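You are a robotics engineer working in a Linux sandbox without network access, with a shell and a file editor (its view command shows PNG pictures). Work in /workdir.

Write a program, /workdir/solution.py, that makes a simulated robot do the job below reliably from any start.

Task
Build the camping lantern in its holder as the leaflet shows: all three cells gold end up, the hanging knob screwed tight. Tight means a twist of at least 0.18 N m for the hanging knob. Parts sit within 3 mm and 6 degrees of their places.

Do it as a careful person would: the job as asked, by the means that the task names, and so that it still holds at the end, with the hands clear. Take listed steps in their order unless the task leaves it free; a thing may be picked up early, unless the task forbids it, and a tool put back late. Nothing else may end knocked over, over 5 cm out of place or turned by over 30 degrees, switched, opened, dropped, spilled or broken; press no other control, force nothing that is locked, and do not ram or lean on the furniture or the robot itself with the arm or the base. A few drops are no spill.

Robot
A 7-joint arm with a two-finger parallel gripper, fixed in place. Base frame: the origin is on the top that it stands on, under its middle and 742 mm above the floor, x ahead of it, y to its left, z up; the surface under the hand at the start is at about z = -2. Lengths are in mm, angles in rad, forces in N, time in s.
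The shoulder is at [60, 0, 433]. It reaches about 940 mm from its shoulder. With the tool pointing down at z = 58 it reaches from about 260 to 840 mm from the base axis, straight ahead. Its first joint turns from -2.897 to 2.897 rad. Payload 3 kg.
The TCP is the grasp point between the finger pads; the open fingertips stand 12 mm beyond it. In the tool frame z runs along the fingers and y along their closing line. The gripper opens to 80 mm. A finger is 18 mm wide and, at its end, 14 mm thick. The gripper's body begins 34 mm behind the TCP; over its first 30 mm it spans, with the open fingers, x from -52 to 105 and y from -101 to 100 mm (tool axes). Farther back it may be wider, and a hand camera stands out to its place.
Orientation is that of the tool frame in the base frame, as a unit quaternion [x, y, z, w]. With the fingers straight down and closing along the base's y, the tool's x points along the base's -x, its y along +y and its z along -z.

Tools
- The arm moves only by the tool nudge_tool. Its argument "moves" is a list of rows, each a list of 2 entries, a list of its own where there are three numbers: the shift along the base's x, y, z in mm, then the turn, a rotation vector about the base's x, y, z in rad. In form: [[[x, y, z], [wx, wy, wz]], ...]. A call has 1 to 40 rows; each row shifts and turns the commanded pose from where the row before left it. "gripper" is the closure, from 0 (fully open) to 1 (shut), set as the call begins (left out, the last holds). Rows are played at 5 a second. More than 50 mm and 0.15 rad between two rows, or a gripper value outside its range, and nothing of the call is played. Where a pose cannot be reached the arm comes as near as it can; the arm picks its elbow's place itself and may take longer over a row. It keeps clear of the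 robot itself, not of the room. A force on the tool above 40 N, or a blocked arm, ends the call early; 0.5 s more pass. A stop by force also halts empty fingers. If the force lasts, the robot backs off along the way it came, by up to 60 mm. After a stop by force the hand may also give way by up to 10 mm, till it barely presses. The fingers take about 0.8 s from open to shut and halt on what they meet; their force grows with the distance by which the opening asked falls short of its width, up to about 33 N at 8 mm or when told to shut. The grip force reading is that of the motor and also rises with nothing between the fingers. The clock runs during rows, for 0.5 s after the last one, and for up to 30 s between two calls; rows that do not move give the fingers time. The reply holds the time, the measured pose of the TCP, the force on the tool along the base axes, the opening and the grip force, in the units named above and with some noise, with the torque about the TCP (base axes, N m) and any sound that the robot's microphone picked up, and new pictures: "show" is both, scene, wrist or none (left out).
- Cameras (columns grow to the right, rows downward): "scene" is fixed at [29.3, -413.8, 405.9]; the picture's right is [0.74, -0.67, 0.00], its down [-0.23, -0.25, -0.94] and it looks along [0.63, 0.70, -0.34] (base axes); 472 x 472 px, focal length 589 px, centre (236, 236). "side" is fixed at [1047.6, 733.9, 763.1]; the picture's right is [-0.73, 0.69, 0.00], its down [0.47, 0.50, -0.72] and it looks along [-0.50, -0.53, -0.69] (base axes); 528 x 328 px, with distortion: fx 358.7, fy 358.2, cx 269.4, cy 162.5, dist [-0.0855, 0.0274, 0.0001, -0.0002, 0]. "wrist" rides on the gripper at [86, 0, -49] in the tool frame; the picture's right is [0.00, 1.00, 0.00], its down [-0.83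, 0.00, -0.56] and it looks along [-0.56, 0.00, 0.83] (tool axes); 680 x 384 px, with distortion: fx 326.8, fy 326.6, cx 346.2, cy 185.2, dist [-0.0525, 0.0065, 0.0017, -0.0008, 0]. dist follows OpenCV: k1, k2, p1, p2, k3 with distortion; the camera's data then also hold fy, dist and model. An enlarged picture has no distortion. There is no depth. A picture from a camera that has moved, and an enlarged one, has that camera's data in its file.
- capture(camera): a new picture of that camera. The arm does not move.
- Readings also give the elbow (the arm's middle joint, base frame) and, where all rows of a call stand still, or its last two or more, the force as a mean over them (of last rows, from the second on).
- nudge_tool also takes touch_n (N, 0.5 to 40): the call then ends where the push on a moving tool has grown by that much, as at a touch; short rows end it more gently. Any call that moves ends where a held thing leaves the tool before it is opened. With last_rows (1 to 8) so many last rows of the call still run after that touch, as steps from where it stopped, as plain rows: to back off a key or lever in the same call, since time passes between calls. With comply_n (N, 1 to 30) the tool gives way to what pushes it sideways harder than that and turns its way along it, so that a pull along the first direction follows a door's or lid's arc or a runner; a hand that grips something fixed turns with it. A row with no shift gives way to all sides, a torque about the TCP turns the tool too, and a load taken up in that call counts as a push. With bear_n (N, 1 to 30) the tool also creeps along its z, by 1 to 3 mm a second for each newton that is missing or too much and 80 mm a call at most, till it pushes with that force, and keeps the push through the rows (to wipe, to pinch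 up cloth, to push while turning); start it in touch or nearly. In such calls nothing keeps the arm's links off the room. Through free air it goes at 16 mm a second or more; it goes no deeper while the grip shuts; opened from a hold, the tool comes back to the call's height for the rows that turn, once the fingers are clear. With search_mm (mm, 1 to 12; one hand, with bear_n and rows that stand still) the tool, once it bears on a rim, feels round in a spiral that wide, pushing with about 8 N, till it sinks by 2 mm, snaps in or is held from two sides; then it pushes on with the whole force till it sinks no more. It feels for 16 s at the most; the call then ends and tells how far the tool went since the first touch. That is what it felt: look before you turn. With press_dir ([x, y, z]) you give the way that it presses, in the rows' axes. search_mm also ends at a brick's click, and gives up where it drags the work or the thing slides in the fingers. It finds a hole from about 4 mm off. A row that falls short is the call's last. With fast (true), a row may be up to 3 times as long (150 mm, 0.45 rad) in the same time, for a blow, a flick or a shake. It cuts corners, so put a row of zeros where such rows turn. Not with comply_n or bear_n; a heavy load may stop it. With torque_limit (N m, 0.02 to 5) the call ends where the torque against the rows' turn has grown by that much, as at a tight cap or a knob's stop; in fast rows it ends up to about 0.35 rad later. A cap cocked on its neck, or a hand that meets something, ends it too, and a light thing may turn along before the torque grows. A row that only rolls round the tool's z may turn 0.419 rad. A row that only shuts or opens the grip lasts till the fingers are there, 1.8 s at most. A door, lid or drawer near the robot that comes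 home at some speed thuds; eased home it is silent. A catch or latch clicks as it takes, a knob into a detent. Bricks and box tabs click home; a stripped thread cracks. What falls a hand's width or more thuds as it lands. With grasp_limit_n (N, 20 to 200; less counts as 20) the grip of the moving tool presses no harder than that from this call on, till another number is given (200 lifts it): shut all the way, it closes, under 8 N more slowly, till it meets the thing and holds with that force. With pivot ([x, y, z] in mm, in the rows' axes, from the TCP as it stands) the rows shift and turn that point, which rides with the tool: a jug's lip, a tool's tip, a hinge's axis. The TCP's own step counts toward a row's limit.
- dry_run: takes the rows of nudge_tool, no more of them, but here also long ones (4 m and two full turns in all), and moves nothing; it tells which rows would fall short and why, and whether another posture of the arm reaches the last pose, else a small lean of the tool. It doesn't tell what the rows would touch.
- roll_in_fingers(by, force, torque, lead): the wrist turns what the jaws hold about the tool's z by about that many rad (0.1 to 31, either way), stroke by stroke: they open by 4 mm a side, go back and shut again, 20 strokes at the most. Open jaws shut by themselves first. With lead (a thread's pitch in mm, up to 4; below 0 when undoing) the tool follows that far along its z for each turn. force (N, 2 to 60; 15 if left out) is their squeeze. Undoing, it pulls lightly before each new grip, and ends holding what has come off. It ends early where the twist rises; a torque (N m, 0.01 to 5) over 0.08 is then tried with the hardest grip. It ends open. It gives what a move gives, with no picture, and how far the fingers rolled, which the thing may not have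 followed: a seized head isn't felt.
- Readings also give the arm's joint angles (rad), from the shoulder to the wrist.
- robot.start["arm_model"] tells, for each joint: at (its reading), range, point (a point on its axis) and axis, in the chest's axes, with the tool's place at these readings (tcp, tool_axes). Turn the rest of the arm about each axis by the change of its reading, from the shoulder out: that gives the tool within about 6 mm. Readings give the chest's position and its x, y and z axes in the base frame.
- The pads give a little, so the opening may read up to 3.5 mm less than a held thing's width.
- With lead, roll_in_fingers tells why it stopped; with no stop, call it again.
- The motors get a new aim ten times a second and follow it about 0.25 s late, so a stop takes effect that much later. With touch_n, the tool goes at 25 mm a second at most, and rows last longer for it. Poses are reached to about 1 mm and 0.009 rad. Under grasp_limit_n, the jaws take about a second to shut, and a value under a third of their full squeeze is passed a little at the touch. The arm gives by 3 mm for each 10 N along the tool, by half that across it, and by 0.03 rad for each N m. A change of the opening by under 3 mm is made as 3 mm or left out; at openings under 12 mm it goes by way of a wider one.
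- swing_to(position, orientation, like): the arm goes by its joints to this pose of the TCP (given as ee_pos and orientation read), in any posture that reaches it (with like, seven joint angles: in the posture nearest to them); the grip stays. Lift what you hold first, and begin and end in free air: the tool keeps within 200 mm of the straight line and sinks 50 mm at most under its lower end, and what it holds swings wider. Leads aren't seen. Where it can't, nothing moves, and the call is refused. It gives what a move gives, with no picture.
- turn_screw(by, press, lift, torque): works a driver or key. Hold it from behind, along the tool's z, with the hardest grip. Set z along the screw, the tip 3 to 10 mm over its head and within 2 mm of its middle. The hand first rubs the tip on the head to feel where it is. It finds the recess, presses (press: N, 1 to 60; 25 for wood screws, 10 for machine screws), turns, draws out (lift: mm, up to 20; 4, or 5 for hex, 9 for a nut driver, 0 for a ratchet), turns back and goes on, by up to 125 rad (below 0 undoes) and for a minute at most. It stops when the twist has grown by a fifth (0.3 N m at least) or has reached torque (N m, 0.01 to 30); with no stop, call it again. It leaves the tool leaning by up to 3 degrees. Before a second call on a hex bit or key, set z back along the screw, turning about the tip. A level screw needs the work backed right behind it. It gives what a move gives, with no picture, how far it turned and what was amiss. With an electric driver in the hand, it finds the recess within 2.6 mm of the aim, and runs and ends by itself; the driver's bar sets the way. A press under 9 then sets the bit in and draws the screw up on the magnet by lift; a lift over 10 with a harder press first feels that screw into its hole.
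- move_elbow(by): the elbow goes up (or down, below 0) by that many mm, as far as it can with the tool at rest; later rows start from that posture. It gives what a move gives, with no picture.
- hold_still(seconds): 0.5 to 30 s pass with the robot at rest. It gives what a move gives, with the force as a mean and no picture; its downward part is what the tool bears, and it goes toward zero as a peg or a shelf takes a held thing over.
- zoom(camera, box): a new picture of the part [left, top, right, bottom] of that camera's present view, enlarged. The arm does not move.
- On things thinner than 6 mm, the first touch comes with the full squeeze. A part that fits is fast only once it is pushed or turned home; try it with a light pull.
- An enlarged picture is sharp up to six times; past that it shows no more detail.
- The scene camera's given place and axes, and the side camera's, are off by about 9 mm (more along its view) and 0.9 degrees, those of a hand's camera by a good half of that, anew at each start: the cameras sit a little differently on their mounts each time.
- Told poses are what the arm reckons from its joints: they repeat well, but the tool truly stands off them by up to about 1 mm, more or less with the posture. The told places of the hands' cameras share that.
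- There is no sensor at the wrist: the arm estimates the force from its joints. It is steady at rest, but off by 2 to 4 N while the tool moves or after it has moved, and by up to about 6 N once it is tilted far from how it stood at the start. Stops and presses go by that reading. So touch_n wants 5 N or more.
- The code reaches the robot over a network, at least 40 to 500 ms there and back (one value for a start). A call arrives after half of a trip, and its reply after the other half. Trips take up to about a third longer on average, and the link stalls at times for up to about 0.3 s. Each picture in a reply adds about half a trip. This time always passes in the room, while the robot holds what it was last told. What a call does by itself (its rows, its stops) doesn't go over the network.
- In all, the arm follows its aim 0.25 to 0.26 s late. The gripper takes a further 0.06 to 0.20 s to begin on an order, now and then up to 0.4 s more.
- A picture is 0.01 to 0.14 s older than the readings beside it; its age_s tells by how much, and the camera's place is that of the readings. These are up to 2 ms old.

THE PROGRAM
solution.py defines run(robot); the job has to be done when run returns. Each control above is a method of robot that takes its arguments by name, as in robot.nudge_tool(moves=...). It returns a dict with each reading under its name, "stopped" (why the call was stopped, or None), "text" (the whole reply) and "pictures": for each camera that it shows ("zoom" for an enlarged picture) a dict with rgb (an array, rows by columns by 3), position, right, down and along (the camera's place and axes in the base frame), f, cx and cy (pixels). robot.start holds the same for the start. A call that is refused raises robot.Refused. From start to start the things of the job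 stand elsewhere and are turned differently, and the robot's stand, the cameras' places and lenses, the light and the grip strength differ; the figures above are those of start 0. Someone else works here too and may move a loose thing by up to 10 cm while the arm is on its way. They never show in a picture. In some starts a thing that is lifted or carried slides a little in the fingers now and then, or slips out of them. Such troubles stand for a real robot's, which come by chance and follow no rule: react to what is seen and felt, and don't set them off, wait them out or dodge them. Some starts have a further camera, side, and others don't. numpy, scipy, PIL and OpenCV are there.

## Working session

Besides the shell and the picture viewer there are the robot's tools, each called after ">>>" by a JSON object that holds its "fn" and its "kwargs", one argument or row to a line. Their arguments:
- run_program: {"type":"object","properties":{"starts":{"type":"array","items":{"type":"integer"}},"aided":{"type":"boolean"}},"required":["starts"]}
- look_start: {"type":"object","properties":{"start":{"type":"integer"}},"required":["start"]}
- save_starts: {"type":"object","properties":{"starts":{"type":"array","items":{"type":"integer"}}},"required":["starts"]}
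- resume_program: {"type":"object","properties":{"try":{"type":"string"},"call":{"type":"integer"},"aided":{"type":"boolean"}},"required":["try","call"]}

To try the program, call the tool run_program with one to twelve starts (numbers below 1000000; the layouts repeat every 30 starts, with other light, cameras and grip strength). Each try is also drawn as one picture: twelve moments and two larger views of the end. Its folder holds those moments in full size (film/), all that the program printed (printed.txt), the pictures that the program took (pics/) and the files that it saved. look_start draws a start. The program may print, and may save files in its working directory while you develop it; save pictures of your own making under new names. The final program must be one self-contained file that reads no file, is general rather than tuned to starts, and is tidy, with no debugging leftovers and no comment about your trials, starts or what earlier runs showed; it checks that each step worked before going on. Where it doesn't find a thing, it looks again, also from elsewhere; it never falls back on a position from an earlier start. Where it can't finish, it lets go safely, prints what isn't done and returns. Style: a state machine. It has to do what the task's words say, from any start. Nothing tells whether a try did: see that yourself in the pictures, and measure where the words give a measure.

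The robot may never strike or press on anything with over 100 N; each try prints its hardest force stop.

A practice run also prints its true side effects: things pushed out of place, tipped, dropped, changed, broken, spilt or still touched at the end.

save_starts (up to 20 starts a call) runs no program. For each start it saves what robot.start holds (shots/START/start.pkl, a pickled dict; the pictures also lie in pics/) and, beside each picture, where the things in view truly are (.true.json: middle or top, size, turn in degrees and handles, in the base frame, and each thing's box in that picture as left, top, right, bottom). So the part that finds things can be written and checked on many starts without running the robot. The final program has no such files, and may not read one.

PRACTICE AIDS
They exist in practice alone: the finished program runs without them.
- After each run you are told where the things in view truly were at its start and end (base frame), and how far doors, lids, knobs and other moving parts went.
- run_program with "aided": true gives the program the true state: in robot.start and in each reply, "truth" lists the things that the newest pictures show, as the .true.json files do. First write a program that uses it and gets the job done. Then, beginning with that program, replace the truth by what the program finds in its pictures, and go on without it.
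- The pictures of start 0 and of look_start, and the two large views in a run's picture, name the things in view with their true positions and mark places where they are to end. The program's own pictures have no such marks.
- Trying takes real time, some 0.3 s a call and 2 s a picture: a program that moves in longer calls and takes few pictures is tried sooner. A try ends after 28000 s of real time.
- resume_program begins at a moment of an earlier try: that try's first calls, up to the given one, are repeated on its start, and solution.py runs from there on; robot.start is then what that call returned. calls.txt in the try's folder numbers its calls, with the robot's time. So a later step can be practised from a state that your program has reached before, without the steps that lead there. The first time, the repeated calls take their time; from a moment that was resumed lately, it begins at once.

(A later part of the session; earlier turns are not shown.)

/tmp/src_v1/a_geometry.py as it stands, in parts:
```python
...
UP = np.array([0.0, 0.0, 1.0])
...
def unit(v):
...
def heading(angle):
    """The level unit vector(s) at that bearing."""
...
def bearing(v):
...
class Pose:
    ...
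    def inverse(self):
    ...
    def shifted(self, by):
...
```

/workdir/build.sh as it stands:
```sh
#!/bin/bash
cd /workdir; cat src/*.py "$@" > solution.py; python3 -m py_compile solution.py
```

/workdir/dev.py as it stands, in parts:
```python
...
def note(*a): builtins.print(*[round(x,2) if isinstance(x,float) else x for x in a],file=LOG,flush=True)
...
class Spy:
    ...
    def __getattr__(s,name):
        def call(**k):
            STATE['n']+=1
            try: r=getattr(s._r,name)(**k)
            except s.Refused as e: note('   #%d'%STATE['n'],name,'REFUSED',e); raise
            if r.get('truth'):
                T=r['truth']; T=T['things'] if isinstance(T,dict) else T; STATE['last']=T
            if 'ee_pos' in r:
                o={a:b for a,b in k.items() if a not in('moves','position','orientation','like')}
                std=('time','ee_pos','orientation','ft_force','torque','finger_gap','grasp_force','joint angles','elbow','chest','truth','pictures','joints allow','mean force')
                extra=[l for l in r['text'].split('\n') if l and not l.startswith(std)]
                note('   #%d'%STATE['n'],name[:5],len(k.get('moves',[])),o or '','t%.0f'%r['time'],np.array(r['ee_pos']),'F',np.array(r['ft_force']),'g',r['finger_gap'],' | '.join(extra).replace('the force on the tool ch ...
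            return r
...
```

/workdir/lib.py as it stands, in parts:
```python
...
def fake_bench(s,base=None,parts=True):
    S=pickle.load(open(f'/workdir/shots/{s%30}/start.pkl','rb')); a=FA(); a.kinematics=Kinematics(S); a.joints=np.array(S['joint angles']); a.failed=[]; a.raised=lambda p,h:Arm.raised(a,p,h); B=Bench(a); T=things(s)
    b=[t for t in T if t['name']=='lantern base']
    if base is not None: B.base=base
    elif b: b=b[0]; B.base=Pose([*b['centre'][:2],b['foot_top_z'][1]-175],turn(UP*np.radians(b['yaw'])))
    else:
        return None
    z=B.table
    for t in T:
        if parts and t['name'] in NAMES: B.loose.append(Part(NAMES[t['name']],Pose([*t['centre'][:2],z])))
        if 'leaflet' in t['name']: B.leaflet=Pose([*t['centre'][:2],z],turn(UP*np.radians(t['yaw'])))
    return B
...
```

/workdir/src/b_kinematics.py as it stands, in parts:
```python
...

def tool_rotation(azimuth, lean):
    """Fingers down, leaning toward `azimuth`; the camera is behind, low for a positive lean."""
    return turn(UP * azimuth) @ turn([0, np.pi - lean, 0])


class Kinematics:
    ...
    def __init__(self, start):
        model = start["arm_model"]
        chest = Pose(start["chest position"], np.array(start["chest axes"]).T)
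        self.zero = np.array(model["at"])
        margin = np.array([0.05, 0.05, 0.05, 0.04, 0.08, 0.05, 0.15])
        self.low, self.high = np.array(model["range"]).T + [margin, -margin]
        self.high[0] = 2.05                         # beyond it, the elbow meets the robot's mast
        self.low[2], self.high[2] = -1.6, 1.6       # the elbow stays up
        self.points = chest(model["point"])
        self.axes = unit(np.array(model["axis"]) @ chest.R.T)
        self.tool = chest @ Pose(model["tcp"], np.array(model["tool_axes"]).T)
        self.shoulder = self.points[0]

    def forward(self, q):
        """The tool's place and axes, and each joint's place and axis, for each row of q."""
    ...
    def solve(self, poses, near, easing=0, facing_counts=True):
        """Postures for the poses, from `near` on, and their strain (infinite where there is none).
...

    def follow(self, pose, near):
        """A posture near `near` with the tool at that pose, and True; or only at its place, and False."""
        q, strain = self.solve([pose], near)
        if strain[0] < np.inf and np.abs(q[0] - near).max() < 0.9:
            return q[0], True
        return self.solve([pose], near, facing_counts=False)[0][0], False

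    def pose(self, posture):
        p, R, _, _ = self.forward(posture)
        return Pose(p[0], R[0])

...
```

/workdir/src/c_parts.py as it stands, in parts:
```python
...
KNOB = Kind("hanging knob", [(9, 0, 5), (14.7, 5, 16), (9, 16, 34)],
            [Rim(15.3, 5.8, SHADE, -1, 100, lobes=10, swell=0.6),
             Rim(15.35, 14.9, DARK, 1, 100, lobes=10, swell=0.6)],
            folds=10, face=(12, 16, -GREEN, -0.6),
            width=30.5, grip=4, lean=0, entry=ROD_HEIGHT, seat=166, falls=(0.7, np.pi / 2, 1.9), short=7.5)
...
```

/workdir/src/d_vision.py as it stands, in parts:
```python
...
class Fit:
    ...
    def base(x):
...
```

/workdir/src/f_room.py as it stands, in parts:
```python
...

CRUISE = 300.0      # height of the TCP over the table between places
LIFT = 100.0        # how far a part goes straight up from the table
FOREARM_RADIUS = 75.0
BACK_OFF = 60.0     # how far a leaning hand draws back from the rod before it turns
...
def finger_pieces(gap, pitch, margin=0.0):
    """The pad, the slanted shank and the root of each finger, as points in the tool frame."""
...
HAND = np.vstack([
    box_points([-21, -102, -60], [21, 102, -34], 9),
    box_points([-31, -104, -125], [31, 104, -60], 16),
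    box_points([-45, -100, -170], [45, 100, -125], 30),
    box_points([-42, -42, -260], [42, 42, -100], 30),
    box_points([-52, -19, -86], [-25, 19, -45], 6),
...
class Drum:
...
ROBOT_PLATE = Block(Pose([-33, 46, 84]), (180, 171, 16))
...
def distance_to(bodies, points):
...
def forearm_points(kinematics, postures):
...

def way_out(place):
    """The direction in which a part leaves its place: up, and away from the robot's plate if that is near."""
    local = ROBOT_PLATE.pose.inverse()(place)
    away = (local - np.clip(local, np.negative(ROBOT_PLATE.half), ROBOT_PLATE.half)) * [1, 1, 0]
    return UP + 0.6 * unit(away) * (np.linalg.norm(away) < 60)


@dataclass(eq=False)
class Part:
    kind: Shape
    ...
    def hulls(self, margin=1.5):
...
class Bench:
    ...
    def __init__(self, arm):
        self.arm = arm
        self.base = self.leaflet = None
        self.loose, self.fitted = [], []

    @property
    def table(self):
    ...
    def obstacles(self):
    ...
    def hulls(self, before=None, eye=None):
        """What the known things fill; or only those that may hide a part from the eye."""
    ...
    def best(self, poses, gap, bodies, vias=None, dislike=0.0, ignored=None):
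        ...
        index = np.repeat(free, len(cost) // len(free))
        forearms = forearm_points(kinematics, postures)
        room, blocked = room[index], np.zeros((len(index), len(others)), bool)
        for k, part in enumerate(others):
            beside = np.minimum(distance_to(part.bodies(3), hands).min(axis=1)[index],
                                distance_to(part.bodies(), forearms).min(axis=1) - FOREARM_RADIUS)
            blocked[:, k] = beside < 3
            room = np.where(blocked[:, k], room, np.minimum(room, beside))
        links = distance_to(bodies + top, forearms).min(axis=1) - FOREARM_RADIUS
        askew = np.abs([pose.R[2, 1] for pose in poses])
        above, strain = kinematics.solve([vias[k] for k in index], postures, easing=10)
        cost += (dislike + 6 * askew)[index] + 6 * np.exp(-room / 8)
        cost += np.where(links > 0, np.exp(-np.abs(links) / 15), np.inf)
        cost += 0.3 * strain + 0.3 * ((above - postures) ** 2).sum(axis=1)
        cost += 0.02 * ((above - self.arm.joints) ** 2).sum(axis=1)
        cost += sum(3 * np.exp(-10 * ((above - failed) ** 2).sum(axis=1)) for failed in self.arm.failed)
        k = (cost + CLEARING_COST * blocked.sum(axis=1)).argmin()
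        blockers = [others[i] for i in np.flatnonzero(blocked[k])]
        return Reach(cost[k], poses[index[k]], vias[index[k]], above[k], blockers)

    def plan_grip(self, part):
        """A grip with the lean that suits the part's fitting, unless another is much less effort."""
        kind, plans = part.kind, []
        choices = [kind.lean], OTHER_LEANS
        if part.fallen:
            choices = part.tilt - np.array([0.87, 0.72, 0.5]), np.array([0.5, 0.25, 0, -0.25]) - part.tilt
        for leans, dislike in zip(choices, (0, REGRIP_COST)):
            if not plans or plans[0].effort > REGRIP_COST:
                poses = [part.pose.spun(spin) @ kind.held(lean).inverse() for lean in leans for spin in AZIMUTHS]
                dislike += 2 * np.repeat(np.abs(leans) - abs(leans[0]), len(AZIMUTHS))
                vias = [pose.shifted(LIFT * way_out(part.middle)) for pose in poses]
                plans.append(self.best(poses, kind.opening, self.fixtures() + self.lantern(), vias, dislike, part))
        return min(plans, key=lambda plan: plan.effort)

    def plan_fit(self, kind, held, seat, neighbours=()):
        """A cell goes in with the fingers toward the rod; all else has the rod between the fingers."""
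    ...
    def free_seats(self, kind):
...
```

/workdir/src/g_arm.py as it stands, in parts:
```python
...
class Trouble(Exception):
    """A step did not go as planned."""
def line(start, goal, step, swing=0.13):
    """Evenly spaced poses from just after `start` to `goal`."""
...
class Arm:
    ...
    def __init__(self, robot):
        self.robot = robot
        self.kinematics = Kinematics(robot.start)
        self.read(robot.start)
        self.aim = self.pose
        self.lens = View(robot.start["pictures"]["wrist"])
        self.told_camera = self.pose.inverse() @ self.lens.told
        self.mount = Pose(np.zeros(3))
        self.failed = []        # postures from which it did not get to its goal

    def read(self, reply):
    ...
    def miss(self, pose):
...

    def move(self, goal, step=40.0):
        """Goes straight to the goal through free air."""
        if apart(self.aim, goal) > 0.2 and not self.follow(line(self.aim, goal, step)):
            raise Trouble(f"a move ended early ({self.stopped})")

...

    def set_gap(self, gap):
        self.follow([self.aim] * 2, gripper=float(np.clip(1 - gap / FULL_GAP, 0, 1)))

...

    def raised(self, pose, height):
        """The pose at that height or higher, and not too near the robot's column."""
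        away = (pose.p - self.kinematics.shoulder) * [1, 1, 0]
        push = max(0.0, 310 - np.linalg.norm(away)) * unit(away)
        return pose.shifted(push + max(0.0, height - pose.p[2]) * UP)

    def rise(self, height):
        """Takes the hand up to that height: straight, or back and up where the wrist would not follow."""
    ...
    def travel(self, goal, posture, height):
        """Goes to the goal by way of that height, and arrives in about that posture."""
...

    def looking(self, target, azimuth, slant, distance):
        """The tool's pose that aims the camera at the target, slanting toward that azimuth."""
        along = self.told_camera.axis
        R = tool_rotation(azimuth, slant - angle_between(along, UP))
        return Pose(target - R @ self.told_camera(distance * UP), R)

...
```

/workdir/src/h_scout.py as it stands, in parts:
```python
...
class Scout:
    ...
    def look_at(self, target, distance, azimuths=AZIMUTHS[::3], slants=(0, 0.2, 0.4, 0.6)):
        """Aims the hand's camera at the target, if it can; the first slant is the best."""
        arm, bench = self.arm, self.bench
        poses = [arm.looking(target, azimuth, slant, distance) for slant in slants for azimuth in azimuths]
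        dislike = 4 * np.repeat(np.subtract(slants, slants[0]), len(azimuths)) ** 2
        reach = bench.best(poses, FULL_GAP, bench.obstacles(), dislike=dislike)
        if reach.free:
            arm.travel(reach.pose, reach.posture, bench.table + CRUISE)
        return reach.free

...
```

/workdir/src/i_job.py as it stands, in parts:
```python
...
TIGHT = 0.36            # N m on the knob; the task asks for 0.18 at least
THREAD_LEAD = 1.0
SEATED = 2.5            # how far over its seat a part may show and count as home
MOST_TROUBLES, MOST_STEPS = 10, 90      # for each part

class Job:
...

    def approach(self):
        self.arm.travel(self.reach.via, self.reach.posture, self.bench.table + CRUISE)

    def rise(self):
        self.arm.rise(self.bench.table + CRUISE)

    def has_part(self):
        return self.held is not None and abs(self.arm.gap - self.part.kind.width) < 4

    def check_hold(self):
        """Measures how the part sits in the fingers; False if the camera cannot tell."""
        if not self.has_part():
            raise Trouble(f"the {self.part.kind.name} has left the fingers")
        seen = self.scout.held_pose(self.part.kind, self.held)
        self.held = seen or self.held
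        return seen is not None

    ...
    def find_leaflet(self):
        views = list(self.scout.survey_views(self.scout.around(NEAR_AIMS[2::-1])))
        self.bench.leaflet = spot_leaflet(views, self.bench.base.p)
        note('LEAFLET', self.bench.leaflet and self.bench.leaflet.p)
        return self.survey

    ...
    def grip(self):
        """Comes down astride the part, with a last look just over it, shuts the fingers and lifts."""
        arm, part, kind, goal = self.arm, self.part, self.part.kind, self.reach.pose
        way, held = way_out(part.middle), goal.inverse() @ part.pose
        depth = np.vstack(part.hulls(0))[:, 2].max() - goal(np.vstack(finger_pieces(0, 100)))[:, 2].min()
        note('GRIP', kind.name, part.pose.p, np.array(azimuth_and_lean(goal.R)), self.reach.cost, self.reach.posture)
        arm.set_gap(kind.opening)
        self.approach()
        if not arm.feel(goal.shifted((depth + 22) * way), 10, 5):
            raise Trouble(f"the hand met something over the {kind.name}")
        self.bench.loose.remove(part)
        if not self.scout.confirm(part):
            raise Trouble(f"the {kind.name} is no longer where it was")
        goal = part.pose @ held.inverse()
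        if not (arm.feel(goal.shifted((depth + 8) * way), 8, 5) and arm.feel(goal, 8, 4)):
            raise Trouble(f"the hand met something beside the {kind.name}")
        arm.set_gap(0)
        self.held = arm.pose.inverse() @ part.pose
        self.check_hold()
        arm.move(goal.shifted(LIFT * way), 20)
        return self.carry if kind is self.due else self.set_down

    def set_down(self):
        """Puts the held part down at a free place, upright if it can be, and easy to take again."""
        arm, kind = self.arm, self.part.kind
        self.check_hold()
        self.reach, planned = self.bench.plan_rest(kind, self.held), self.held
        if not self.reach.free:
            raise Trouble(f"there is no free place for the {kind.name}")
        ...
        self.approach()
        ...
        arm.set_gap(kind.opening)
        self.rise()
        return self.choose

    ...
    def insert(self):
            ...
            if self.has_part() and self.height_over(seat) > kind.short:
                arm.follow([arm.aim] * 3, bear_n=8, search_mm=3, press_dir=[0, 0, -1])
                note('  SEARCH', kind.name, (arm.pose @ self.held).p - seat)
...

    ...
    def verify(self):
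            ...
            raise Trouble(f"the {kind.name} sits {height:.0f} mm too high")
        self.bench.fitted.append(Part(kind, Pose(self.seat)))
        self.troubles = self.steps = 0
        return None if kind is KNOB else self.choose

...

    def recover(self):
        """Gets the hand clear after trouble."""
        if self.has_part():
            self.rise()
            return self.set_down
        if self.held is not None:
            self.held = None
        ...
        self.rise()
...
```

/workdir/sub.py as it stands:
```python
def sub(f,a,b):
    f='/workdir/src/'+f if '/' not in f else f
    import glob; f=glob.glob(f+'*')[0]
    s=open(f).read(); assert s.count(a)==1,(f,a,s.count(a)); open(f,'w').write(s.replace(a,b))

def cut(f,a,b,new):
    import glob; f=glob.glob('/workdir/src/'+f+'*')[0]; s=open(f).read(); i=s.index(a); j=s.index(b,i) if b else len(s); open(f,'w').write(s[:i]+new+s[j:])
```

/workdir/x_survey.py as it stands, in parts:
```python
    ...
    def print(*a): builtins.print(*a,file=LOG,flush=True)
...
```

View /tmp/o.jpg

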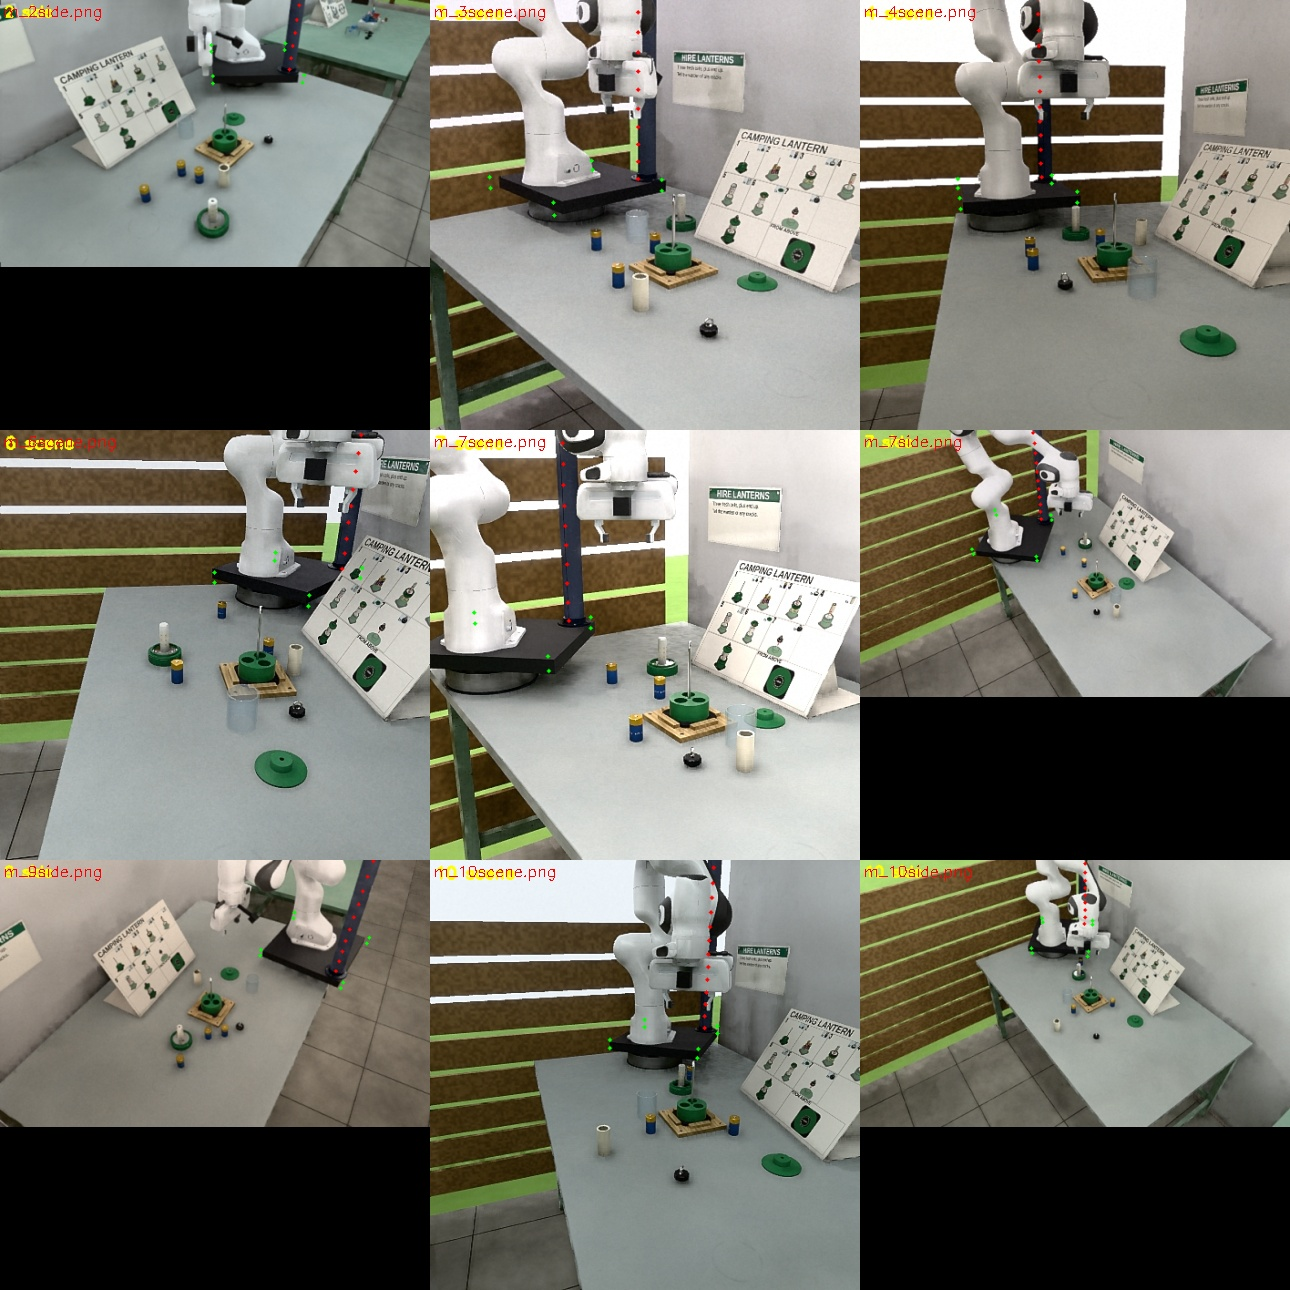

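```bash
cd /workdir && cp -r src /tmp/src_v2 && cat > e1.py <<'EOF'
from sub import *
sub('b_',"0.05, 0.05, 0.05, 0.04, 0.08","0.05, 0.05, 0.05, 0.09, 0.08")
cut('b_',"    def follow(self, pose, near):","    def pose(self, posture):",'''    def raised(self, posture, points, floor):
        """A posture near the given one that has these points of the tool no lower than the floor."""
        pose = self.pose(posture)
        lift = floor - pose(points)[:, 2].min()
        if lift < 10:
            return posture
        wrist = self.forward(posture)[2][0, 5] - self.shoulder + lift * UP
        cramped = np.sqrt(max(LEAST_REACH ** 2 - wrist[2] ** 2, 0)) - np.hypot(*wrist[:2])
        pose = pose.shifted(lift * UP + max(cramped, 0) * heading(bearing(wrist)))
        q, strain = self.solve([pose], posture)
        if strain[0] == np.inf or np.abs(q - posture).max() > 0.9:
            q, _ = self.solve([pose], posture, facing_counts=False)
        return q[0]

''')
sub('b_','''def tool_rotation(''','''LEAST_REACH = 285.0     # from the shoulder to the wrist, with the elbow well short of its end


def tool_rotation(''')
sub('f_','''CRUISE = 300.0      # height of the TCP over the table between places
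LIFT = 100.0        # how far a part goes straight up from the table
''','''LIFT = 110.0        # how far a part goes straight up from the table: enough to pass over the others
''')
cut('f_','def way_out(place):','@dataclass(eq=False)\nclass Part','''def way_out(grip):
    """The direction in which the hand leaves a grip: up, and away from the robot's plate if that is near."""
    local = ROBOT_PLATE.pose.inverse()(grip.p)
    away = (local - np.clip(local, np.negative(ROBOT_PLATE.half), ROBOT_PLATE.half)) * [1, 1, 0]
    away, across = unit(away) * (np.linalg.norm(away) < 120), grip.R[:, 1] * [1, 1, 0]
    return UP + 0.6 * away - 0.3 * (away @ across) * across


''')
sub('f_','''        links = distance_to(bodies + top, forearms).min(axis=1) - FOREARM_RADIUS
        askew = np.abs([pose.R[2, 1] for pose in poses])
        above, strain = kinematics.solve([vias[k] for k in index], postures, easing=10)
''','''        above, strain = kinematics.solve([vias[k] for k in index], postures, easing=10)
        forearms = np.hstack([forearms, forearm_points(kinematics, above)])
        links = distance_to(bodies + top, forearms).min(axis=1) - FOREARM_RADIUS
        askew = np.abs([pose.R[2, 1] for pose in poses])
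''')
sub('f_',"vias = [pose.shifted(LIFT * way_out(part.middle)) for pose in poses]","vias = [pose.shifted(LIFT * way_out(pose)) for pose in poses]")
sub('f_','''    def plan_grip(self, part):''','''    def route(self, goal, load):
        """Postures that lead to the goal posture, no higher than it takes to pass all things with room to spare."""
        kinematics, start = self.arm.kinematics, self.arm.joints
        points = np.vstack([HAND[::3], *finger_pieces(self.arm.gap, 10), *load])
        bodies, routes = self.obstacles() + [Drum(Pose(np.zeros(3)), 5000, -500, self.table + 55)], []
        for floor in np.arange(LIFT if self.surveyed else 280, 300, 42):
            first, last = (kinematics.raised(posture, points, self.table + floor) for posture in (start, goal))
            stations = np.linspace(first, last, int(np.abs(last - first).max() / 1.2) + 2)
            stations = [kinematics.raised(posture, points, self.table + floor) for posture in stations] + [goal]
            postures = np.vstack([np.linspace(a, b, 12) for a, b in zip([start] + stations, stations)])
            places, turns, _, _ = kinematics.forward(postures)
            hands = points @ turns.transpose(0, 2, 1) + places[:, None]
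            room = np.minimum(distance_to(bodies, hands).min(axis=1),
                              distance_to(bodies, forearm_points(kinematics, postures)).min(axis=1) - FOREARM_RADIUS)
            risk = 20 * np.linalg.norm(np.diff(hands, axis=0), axis=2).mean(axis=1) @ np.exp(-room[1:] / 9)
            routes.append((floor + risk, stations))
            if risk < 42:
                break
        note('  route', [int(r[0]) for r in routes], room.min())
        return min(routes, key=lambda route: route[0])[1]

    def go(self, reach, load=()):
        """Takes the hand, with a load given as points in the tool frame, to where the reach begins."""
        self.arm.withdraw()
        self.arm.travel(self.route(reach.posture, load), reach.via)

    def plan_grip(self, part):''')
sub('f_','''        self.loose, self.fitted = [], []
''','''        self.loose, self.fitted = [], []
        self.surveyed = False   # whether the tall things' places are known
''')
sub('g_','''        self.failed = []        # postures''','''        self.trail = []         # the poses that it has passed since it last travelled
        self.failed = []        # postures''')
cut('g_','''    def move(self, goal, step=40.0):''','''    def set_gap''','''    def move(self, goal, step=20.0):
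        """Goes straight to the goal through free air."""
        self.trail.append(self.aim)
        if not self.follow(line(self.aim, goal, step)):
            raise Trouble(f"a move ended early ({self.stopped or 'out of reach'})")

    def feel(self, goal, force=6.0, step=3.0):
        """Goes slowly toward the goal; True if it got there without a touch."""
        self.trail.append(self.aim)
        return self.follow(line(self.aim, goal, step), touch_n=force)

    def withdraw(self):
        """Goes back up the way it came down, as far as it can."""
        poses = [self.aim]
        while self.trail:
            pose = self.trail.pop()
            if pose.p[2] > poses[-1].p[2] + 1:
                poses += line(poses[-1], pose, 20)
        if not self.follow(poses[1:]) and self.stopped:
            raise Trouble(f"the way up ended early ({self.stopped})")

''')
cut('g_','''    def raised(self, pose, height):''','''    def looking(''','''    def travel(self, route, goal):
        """Goes by the joints through the postures of the route, the last of which is at the goal."""
        kinematics = self.kinematics
        if self.joints[3] > kinematics.high[3] + 0.04:     # folded so far, the arm refuses to swing
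            self.follow([self.aim.shifted(20 * heading(bearing(self.aim.p - kinematics.shoulder)))])
        self.failed.append(route[-1])
        for posture, following in zip(route, route[1:]):
            if min(np.abs(posture - other).max() for other in (self.joints, following)) > 0.03:
                self.swing(posture, kinematics.pose(posture))
        self.swing(route[-1], goal)
        self.failed.pop()

    def swing(self, posture, pose):
        self.read(self.robot.swing_to(position=pose.p.tolist(), like=posture.tolist(),
                                      orientation=Rotation.from_matrix(pose.R).as_quat().tolist()))
        self.aim = pose if self.miss(pose) < 6 and not self.stopped else self.pose
        if self.aim is not pose:
            raise Trouble(f"a swing ended early ({self.stopped})")

''')
sub('h_',"arm.travel(reach.pose, reach.posture, bench.table + CRUISE)","bench.go(reach)")
cut('i_','''    def approach(self):''','''    def check_hold''','''    def approach(self):
        self.bench.go(self.reach, Part(self.part.kind, self.held).hulls(0) if self.held else [])

    def has_part(self):
        return self.held is not None and abs(self.arm.gap - self.part.kind.width) < SQUEEZE - 1.5

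''')
sub('i_','''THREAD_LEAD = 1.0
''','''THREAD_LEAD = 1.0
SQUEEZE = 4.0           # how far under a part's width the fingers aim; shut all the way, they would fling it
''')
sub('i_','''        note('LEAFLET',''','''        self.bench.surveyed = self.bench.leaflet is not None
        note('LEAFLET',''')
sub('i_',"way, held = way_out(part.middle), ","way, held = way_out(goal), ")
sub('i_',"        arm.set_gap(0)\n","        arm.set_gap(kind.width - SQUEEZE)\n")
sub('i_',"        arm.move(goal.shifted(LIFT * way), 20)\n","        arm.withdraw()\n")
sub('i_','''        arm.set_gap(kind.opening)
        self.rise()
''','''        arm.set_gap(kind.opening)
        arm.withdraw()
''')
sub('i_',"arm.follow([arm.aim] * 3, bear_n=8, search_mm=3, press_dir=[0, 0, -1])","arm.follow([arm.aim] * 3, bear_n=8, search_mm=3, press_dir=[0, 0, -1])")
sub('i_','''        if self.has_part():
            self.rise()
            return self.set_down
''','''        if self.has_part():
            self.arm.withdraw()
            return self.set_down
''')
sub('i_','''        self.rise()
        return self.survey if''','''        self.arm.withdraw()
        return self.survey if''')
sub('i_','''        self.bench.fitted.append(Part(kind, Pose(self.seat)))
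''','''        self.bench.fitted.append(Part(kind, Pose(self.seat)))
        self.arm.withdraw()
''')
sub('i_',"return None if kind is KNOB else self.choose","return self.stand_clear if kind is KNOB else self.choose")
sub('i_','''    def recover(self):''','''    def stand_clear(self):
        self.scout.look_at(self.bench.base.p, 490)

    def recover(self):''')
EOF
python3 e1.py; cat > dev_x.py <<'EOF'
EOF
python3 - <<'EOF'
import re
s=open('/workdir/dev.py').read()
s=s.replace("note('   #%d'%STATE['n'],name,'REFUSED',e); raise","note('   #%d'%STATE['n'],name,'REFUSED',e,STATE['job'].arm.joints,np.array(k.get('like',[]))); raise")
s=s.replace("'g',r['finger_gap'],","'g',r['finger_gap'],'dq%.2f'%np.abs(np.array(r['joint angles'])-k['like']).max() if 'like' in k else '',")
open('/workdir/dev.py','w').write(s)
EOF
./build.sh dev.py dev_x.py; grep -n 'CRUISE\|\.rise\|BACK_OFF\|kinematics.follow' src/*.py; cat t_plan.py; sed -i 's/a.raised=lambda p,h:Arm.raised(a,p,h); /a.gap=50; /' lib.py
```

```text
src/f_room.py:5:BACK_OFF = 60.0     # how far a leaning hand draws back from the rod before it turns
src/f_room.py:285:            rise, back = kind.entry + 14 - kind.seat, BACK_OFF
from lib import *
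for s in range(int(sys.argv[1]),int(sys.argv[2])):
    B=fake_bench(s)
    if B is None: continue
    o=f'{s:2d} n{len(B.loose)} b{np.degrees(B.outward(B.base.p)):3.0f} '
    f=lambda r:('%4.1f'%r.cost+'*'*len(r.blockers) if r.cost<99 else '   -')
    for seat in B.free_seats(CELL):
        r=B.plan_fit(CELL,CELL.held(.7),seat)
        o+='[%4d'%np.degrees(wrap(bearing(B.base.p-seat)-B.outward(seat)))+f(r)+(' %4.1f'%r.posture[6] if r.cost<99 else '')
        B.fitted=[Part(CELL,Pose(w)) for w in B.free_seats(CELL) if np.linalg.norm(w-seat)>1]
        o+='|'+f(B.plan_fit(CELL,CELL.held(.7),seat))+']'; B.fitted=[]
    for p in sorted(B.loose,key=lambda p:ORDER.index(p.kind)):
        if p.kind is not CELL: B.loose=[x for x in B.loose if ORDER.index(x.kind)>=ORDER.index(p.kind)]
        r=B.plan_grip(p)
        if r.effort>4: o+=' '+p.kind.name[-4:]+f(r)
    print(o,flush=True)
```

```bash
cd /workdir && cat > e1.py <<'EOF'
from sub import *
sub('f_',"""        self.surveyed = False   # whether the tall things' places are known
""","")
sub('f_',"LIFT if self.surveyed else 280","LIFT if self.leaflet else 280")
sub('i_',"        self.bench.surveyed = self.bench.leaflet is not None\n","")
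EOF
python3 e1.py; ./build.sh dev.py dev_x.py; cat > t_route.py <<'EOF'
from lib import *
import builtins; builtins.note=print
for s in (10,16):
    B=fake_bench(s); K=B.arm.kinematics
    for p in B.loose[:5]:
        g=B.plan_grip(p); t=time.time(); r=B.route(g.posture,[]); B.arm.joints=g.posture
        held=g.pose.inverse()@p.pose
        f=B.plan_fit(p.kind,held,B.free_seats(p.kind)[0])
        if f.cost<99:
            r=B.route(f.posture,Part(p.kind,held).hulls(0)); B.arm.joints=f.posture
        print(p.kind.name,g.cost,time.time()-t,[K.pose(q).p.astype(int).tolist() for q in r])
EOF
python3 t_route.py; (python3 t_plan.py 0 15 > /tmp/p1.txt 2>&1 &) ; (python3 t_plan.py 15 30 > /tmp/p2.txt 2>&1 &)
```

```text
  route [110] 73.76138880248158
  route [147] 35.274129741093425
cell 0.42766040047438053 0.29636549949645996 [[565, 193, 154], [502, 328, 158], [502, 328, 158]]
  route [1610, 994, 242, 256] 41.21399045696732
  route [1728, 504, 252, 269] 31.652356195888533
cell 1.9317114368833044 0.44806504249572754 [[226, 191, 238], [370, 274, 253], [502, 328, 238], [502, 328, 158]]
  route [112] 48.63113375672022
  route [113] 42.69250850043079
cell 0.3825542280806746 0.27626633644104004 [[496, 395, 154], [502, 328, 158], [502, 328, 158]]
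  route [446, 446, 262, 240] 48.6311337567202
  route [685, 255, 241, 263] 19.89998624824639
lamp deck 2.73589769154066 0.5551505088806152 [[268, 190, 281], [402, 311, 321], [502, 293, 329], [465, 275, 287], [465, 275, 287]]
  route [110] 94.87579334075885
  route [195, 220, 248, 248] 27.730840641347708
diffuser tube 0.04448816453264459 0.4148728847503662 [[690, 126, 176], [466, 275, 265], [466, 275, 265]]
  route [287] 37.06787740825658
  route [333] 33.19135465257346
cell 0.8683317231512215 0.28289103507995605 [[564, 238, 320], [457, 73, 320], [457, 73, 154]]
  route [294] 43.65426566071129
  route [328] 33.19135465257324
cell 0.21138604846675235 0.2803950309753418 [[677, 254, 320], [607, 192, 361], [457, 73, 320], [457, 73, 154]]
  route [294] 43.65426566071169
  route [328] 33.19135465257335
cell 0.15336367008919427 0.2847723960876465 [[656, 80, 320], [593, 139, 358], [457, 73, 320], [457, 73, 154]]
  route [294] 43.65426566071196
  route [302] 19.899970234612805
lamp deck 5.054288835580656 0.37975311279296875 [[891, 22, 366], [781, 91, 374], [644, 126, 374], [495, 124, 366], [495, 124, 286]]
  route [286] 52.94298782848179
  route [315] 27.730843602380478
diffuser tube 2.2796575901330876 0.3867301940917969 [[288, 148, 342], [443, 222, 404], [495, 245, 402], [495, 123, 342], [495, 124, 261]]
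```

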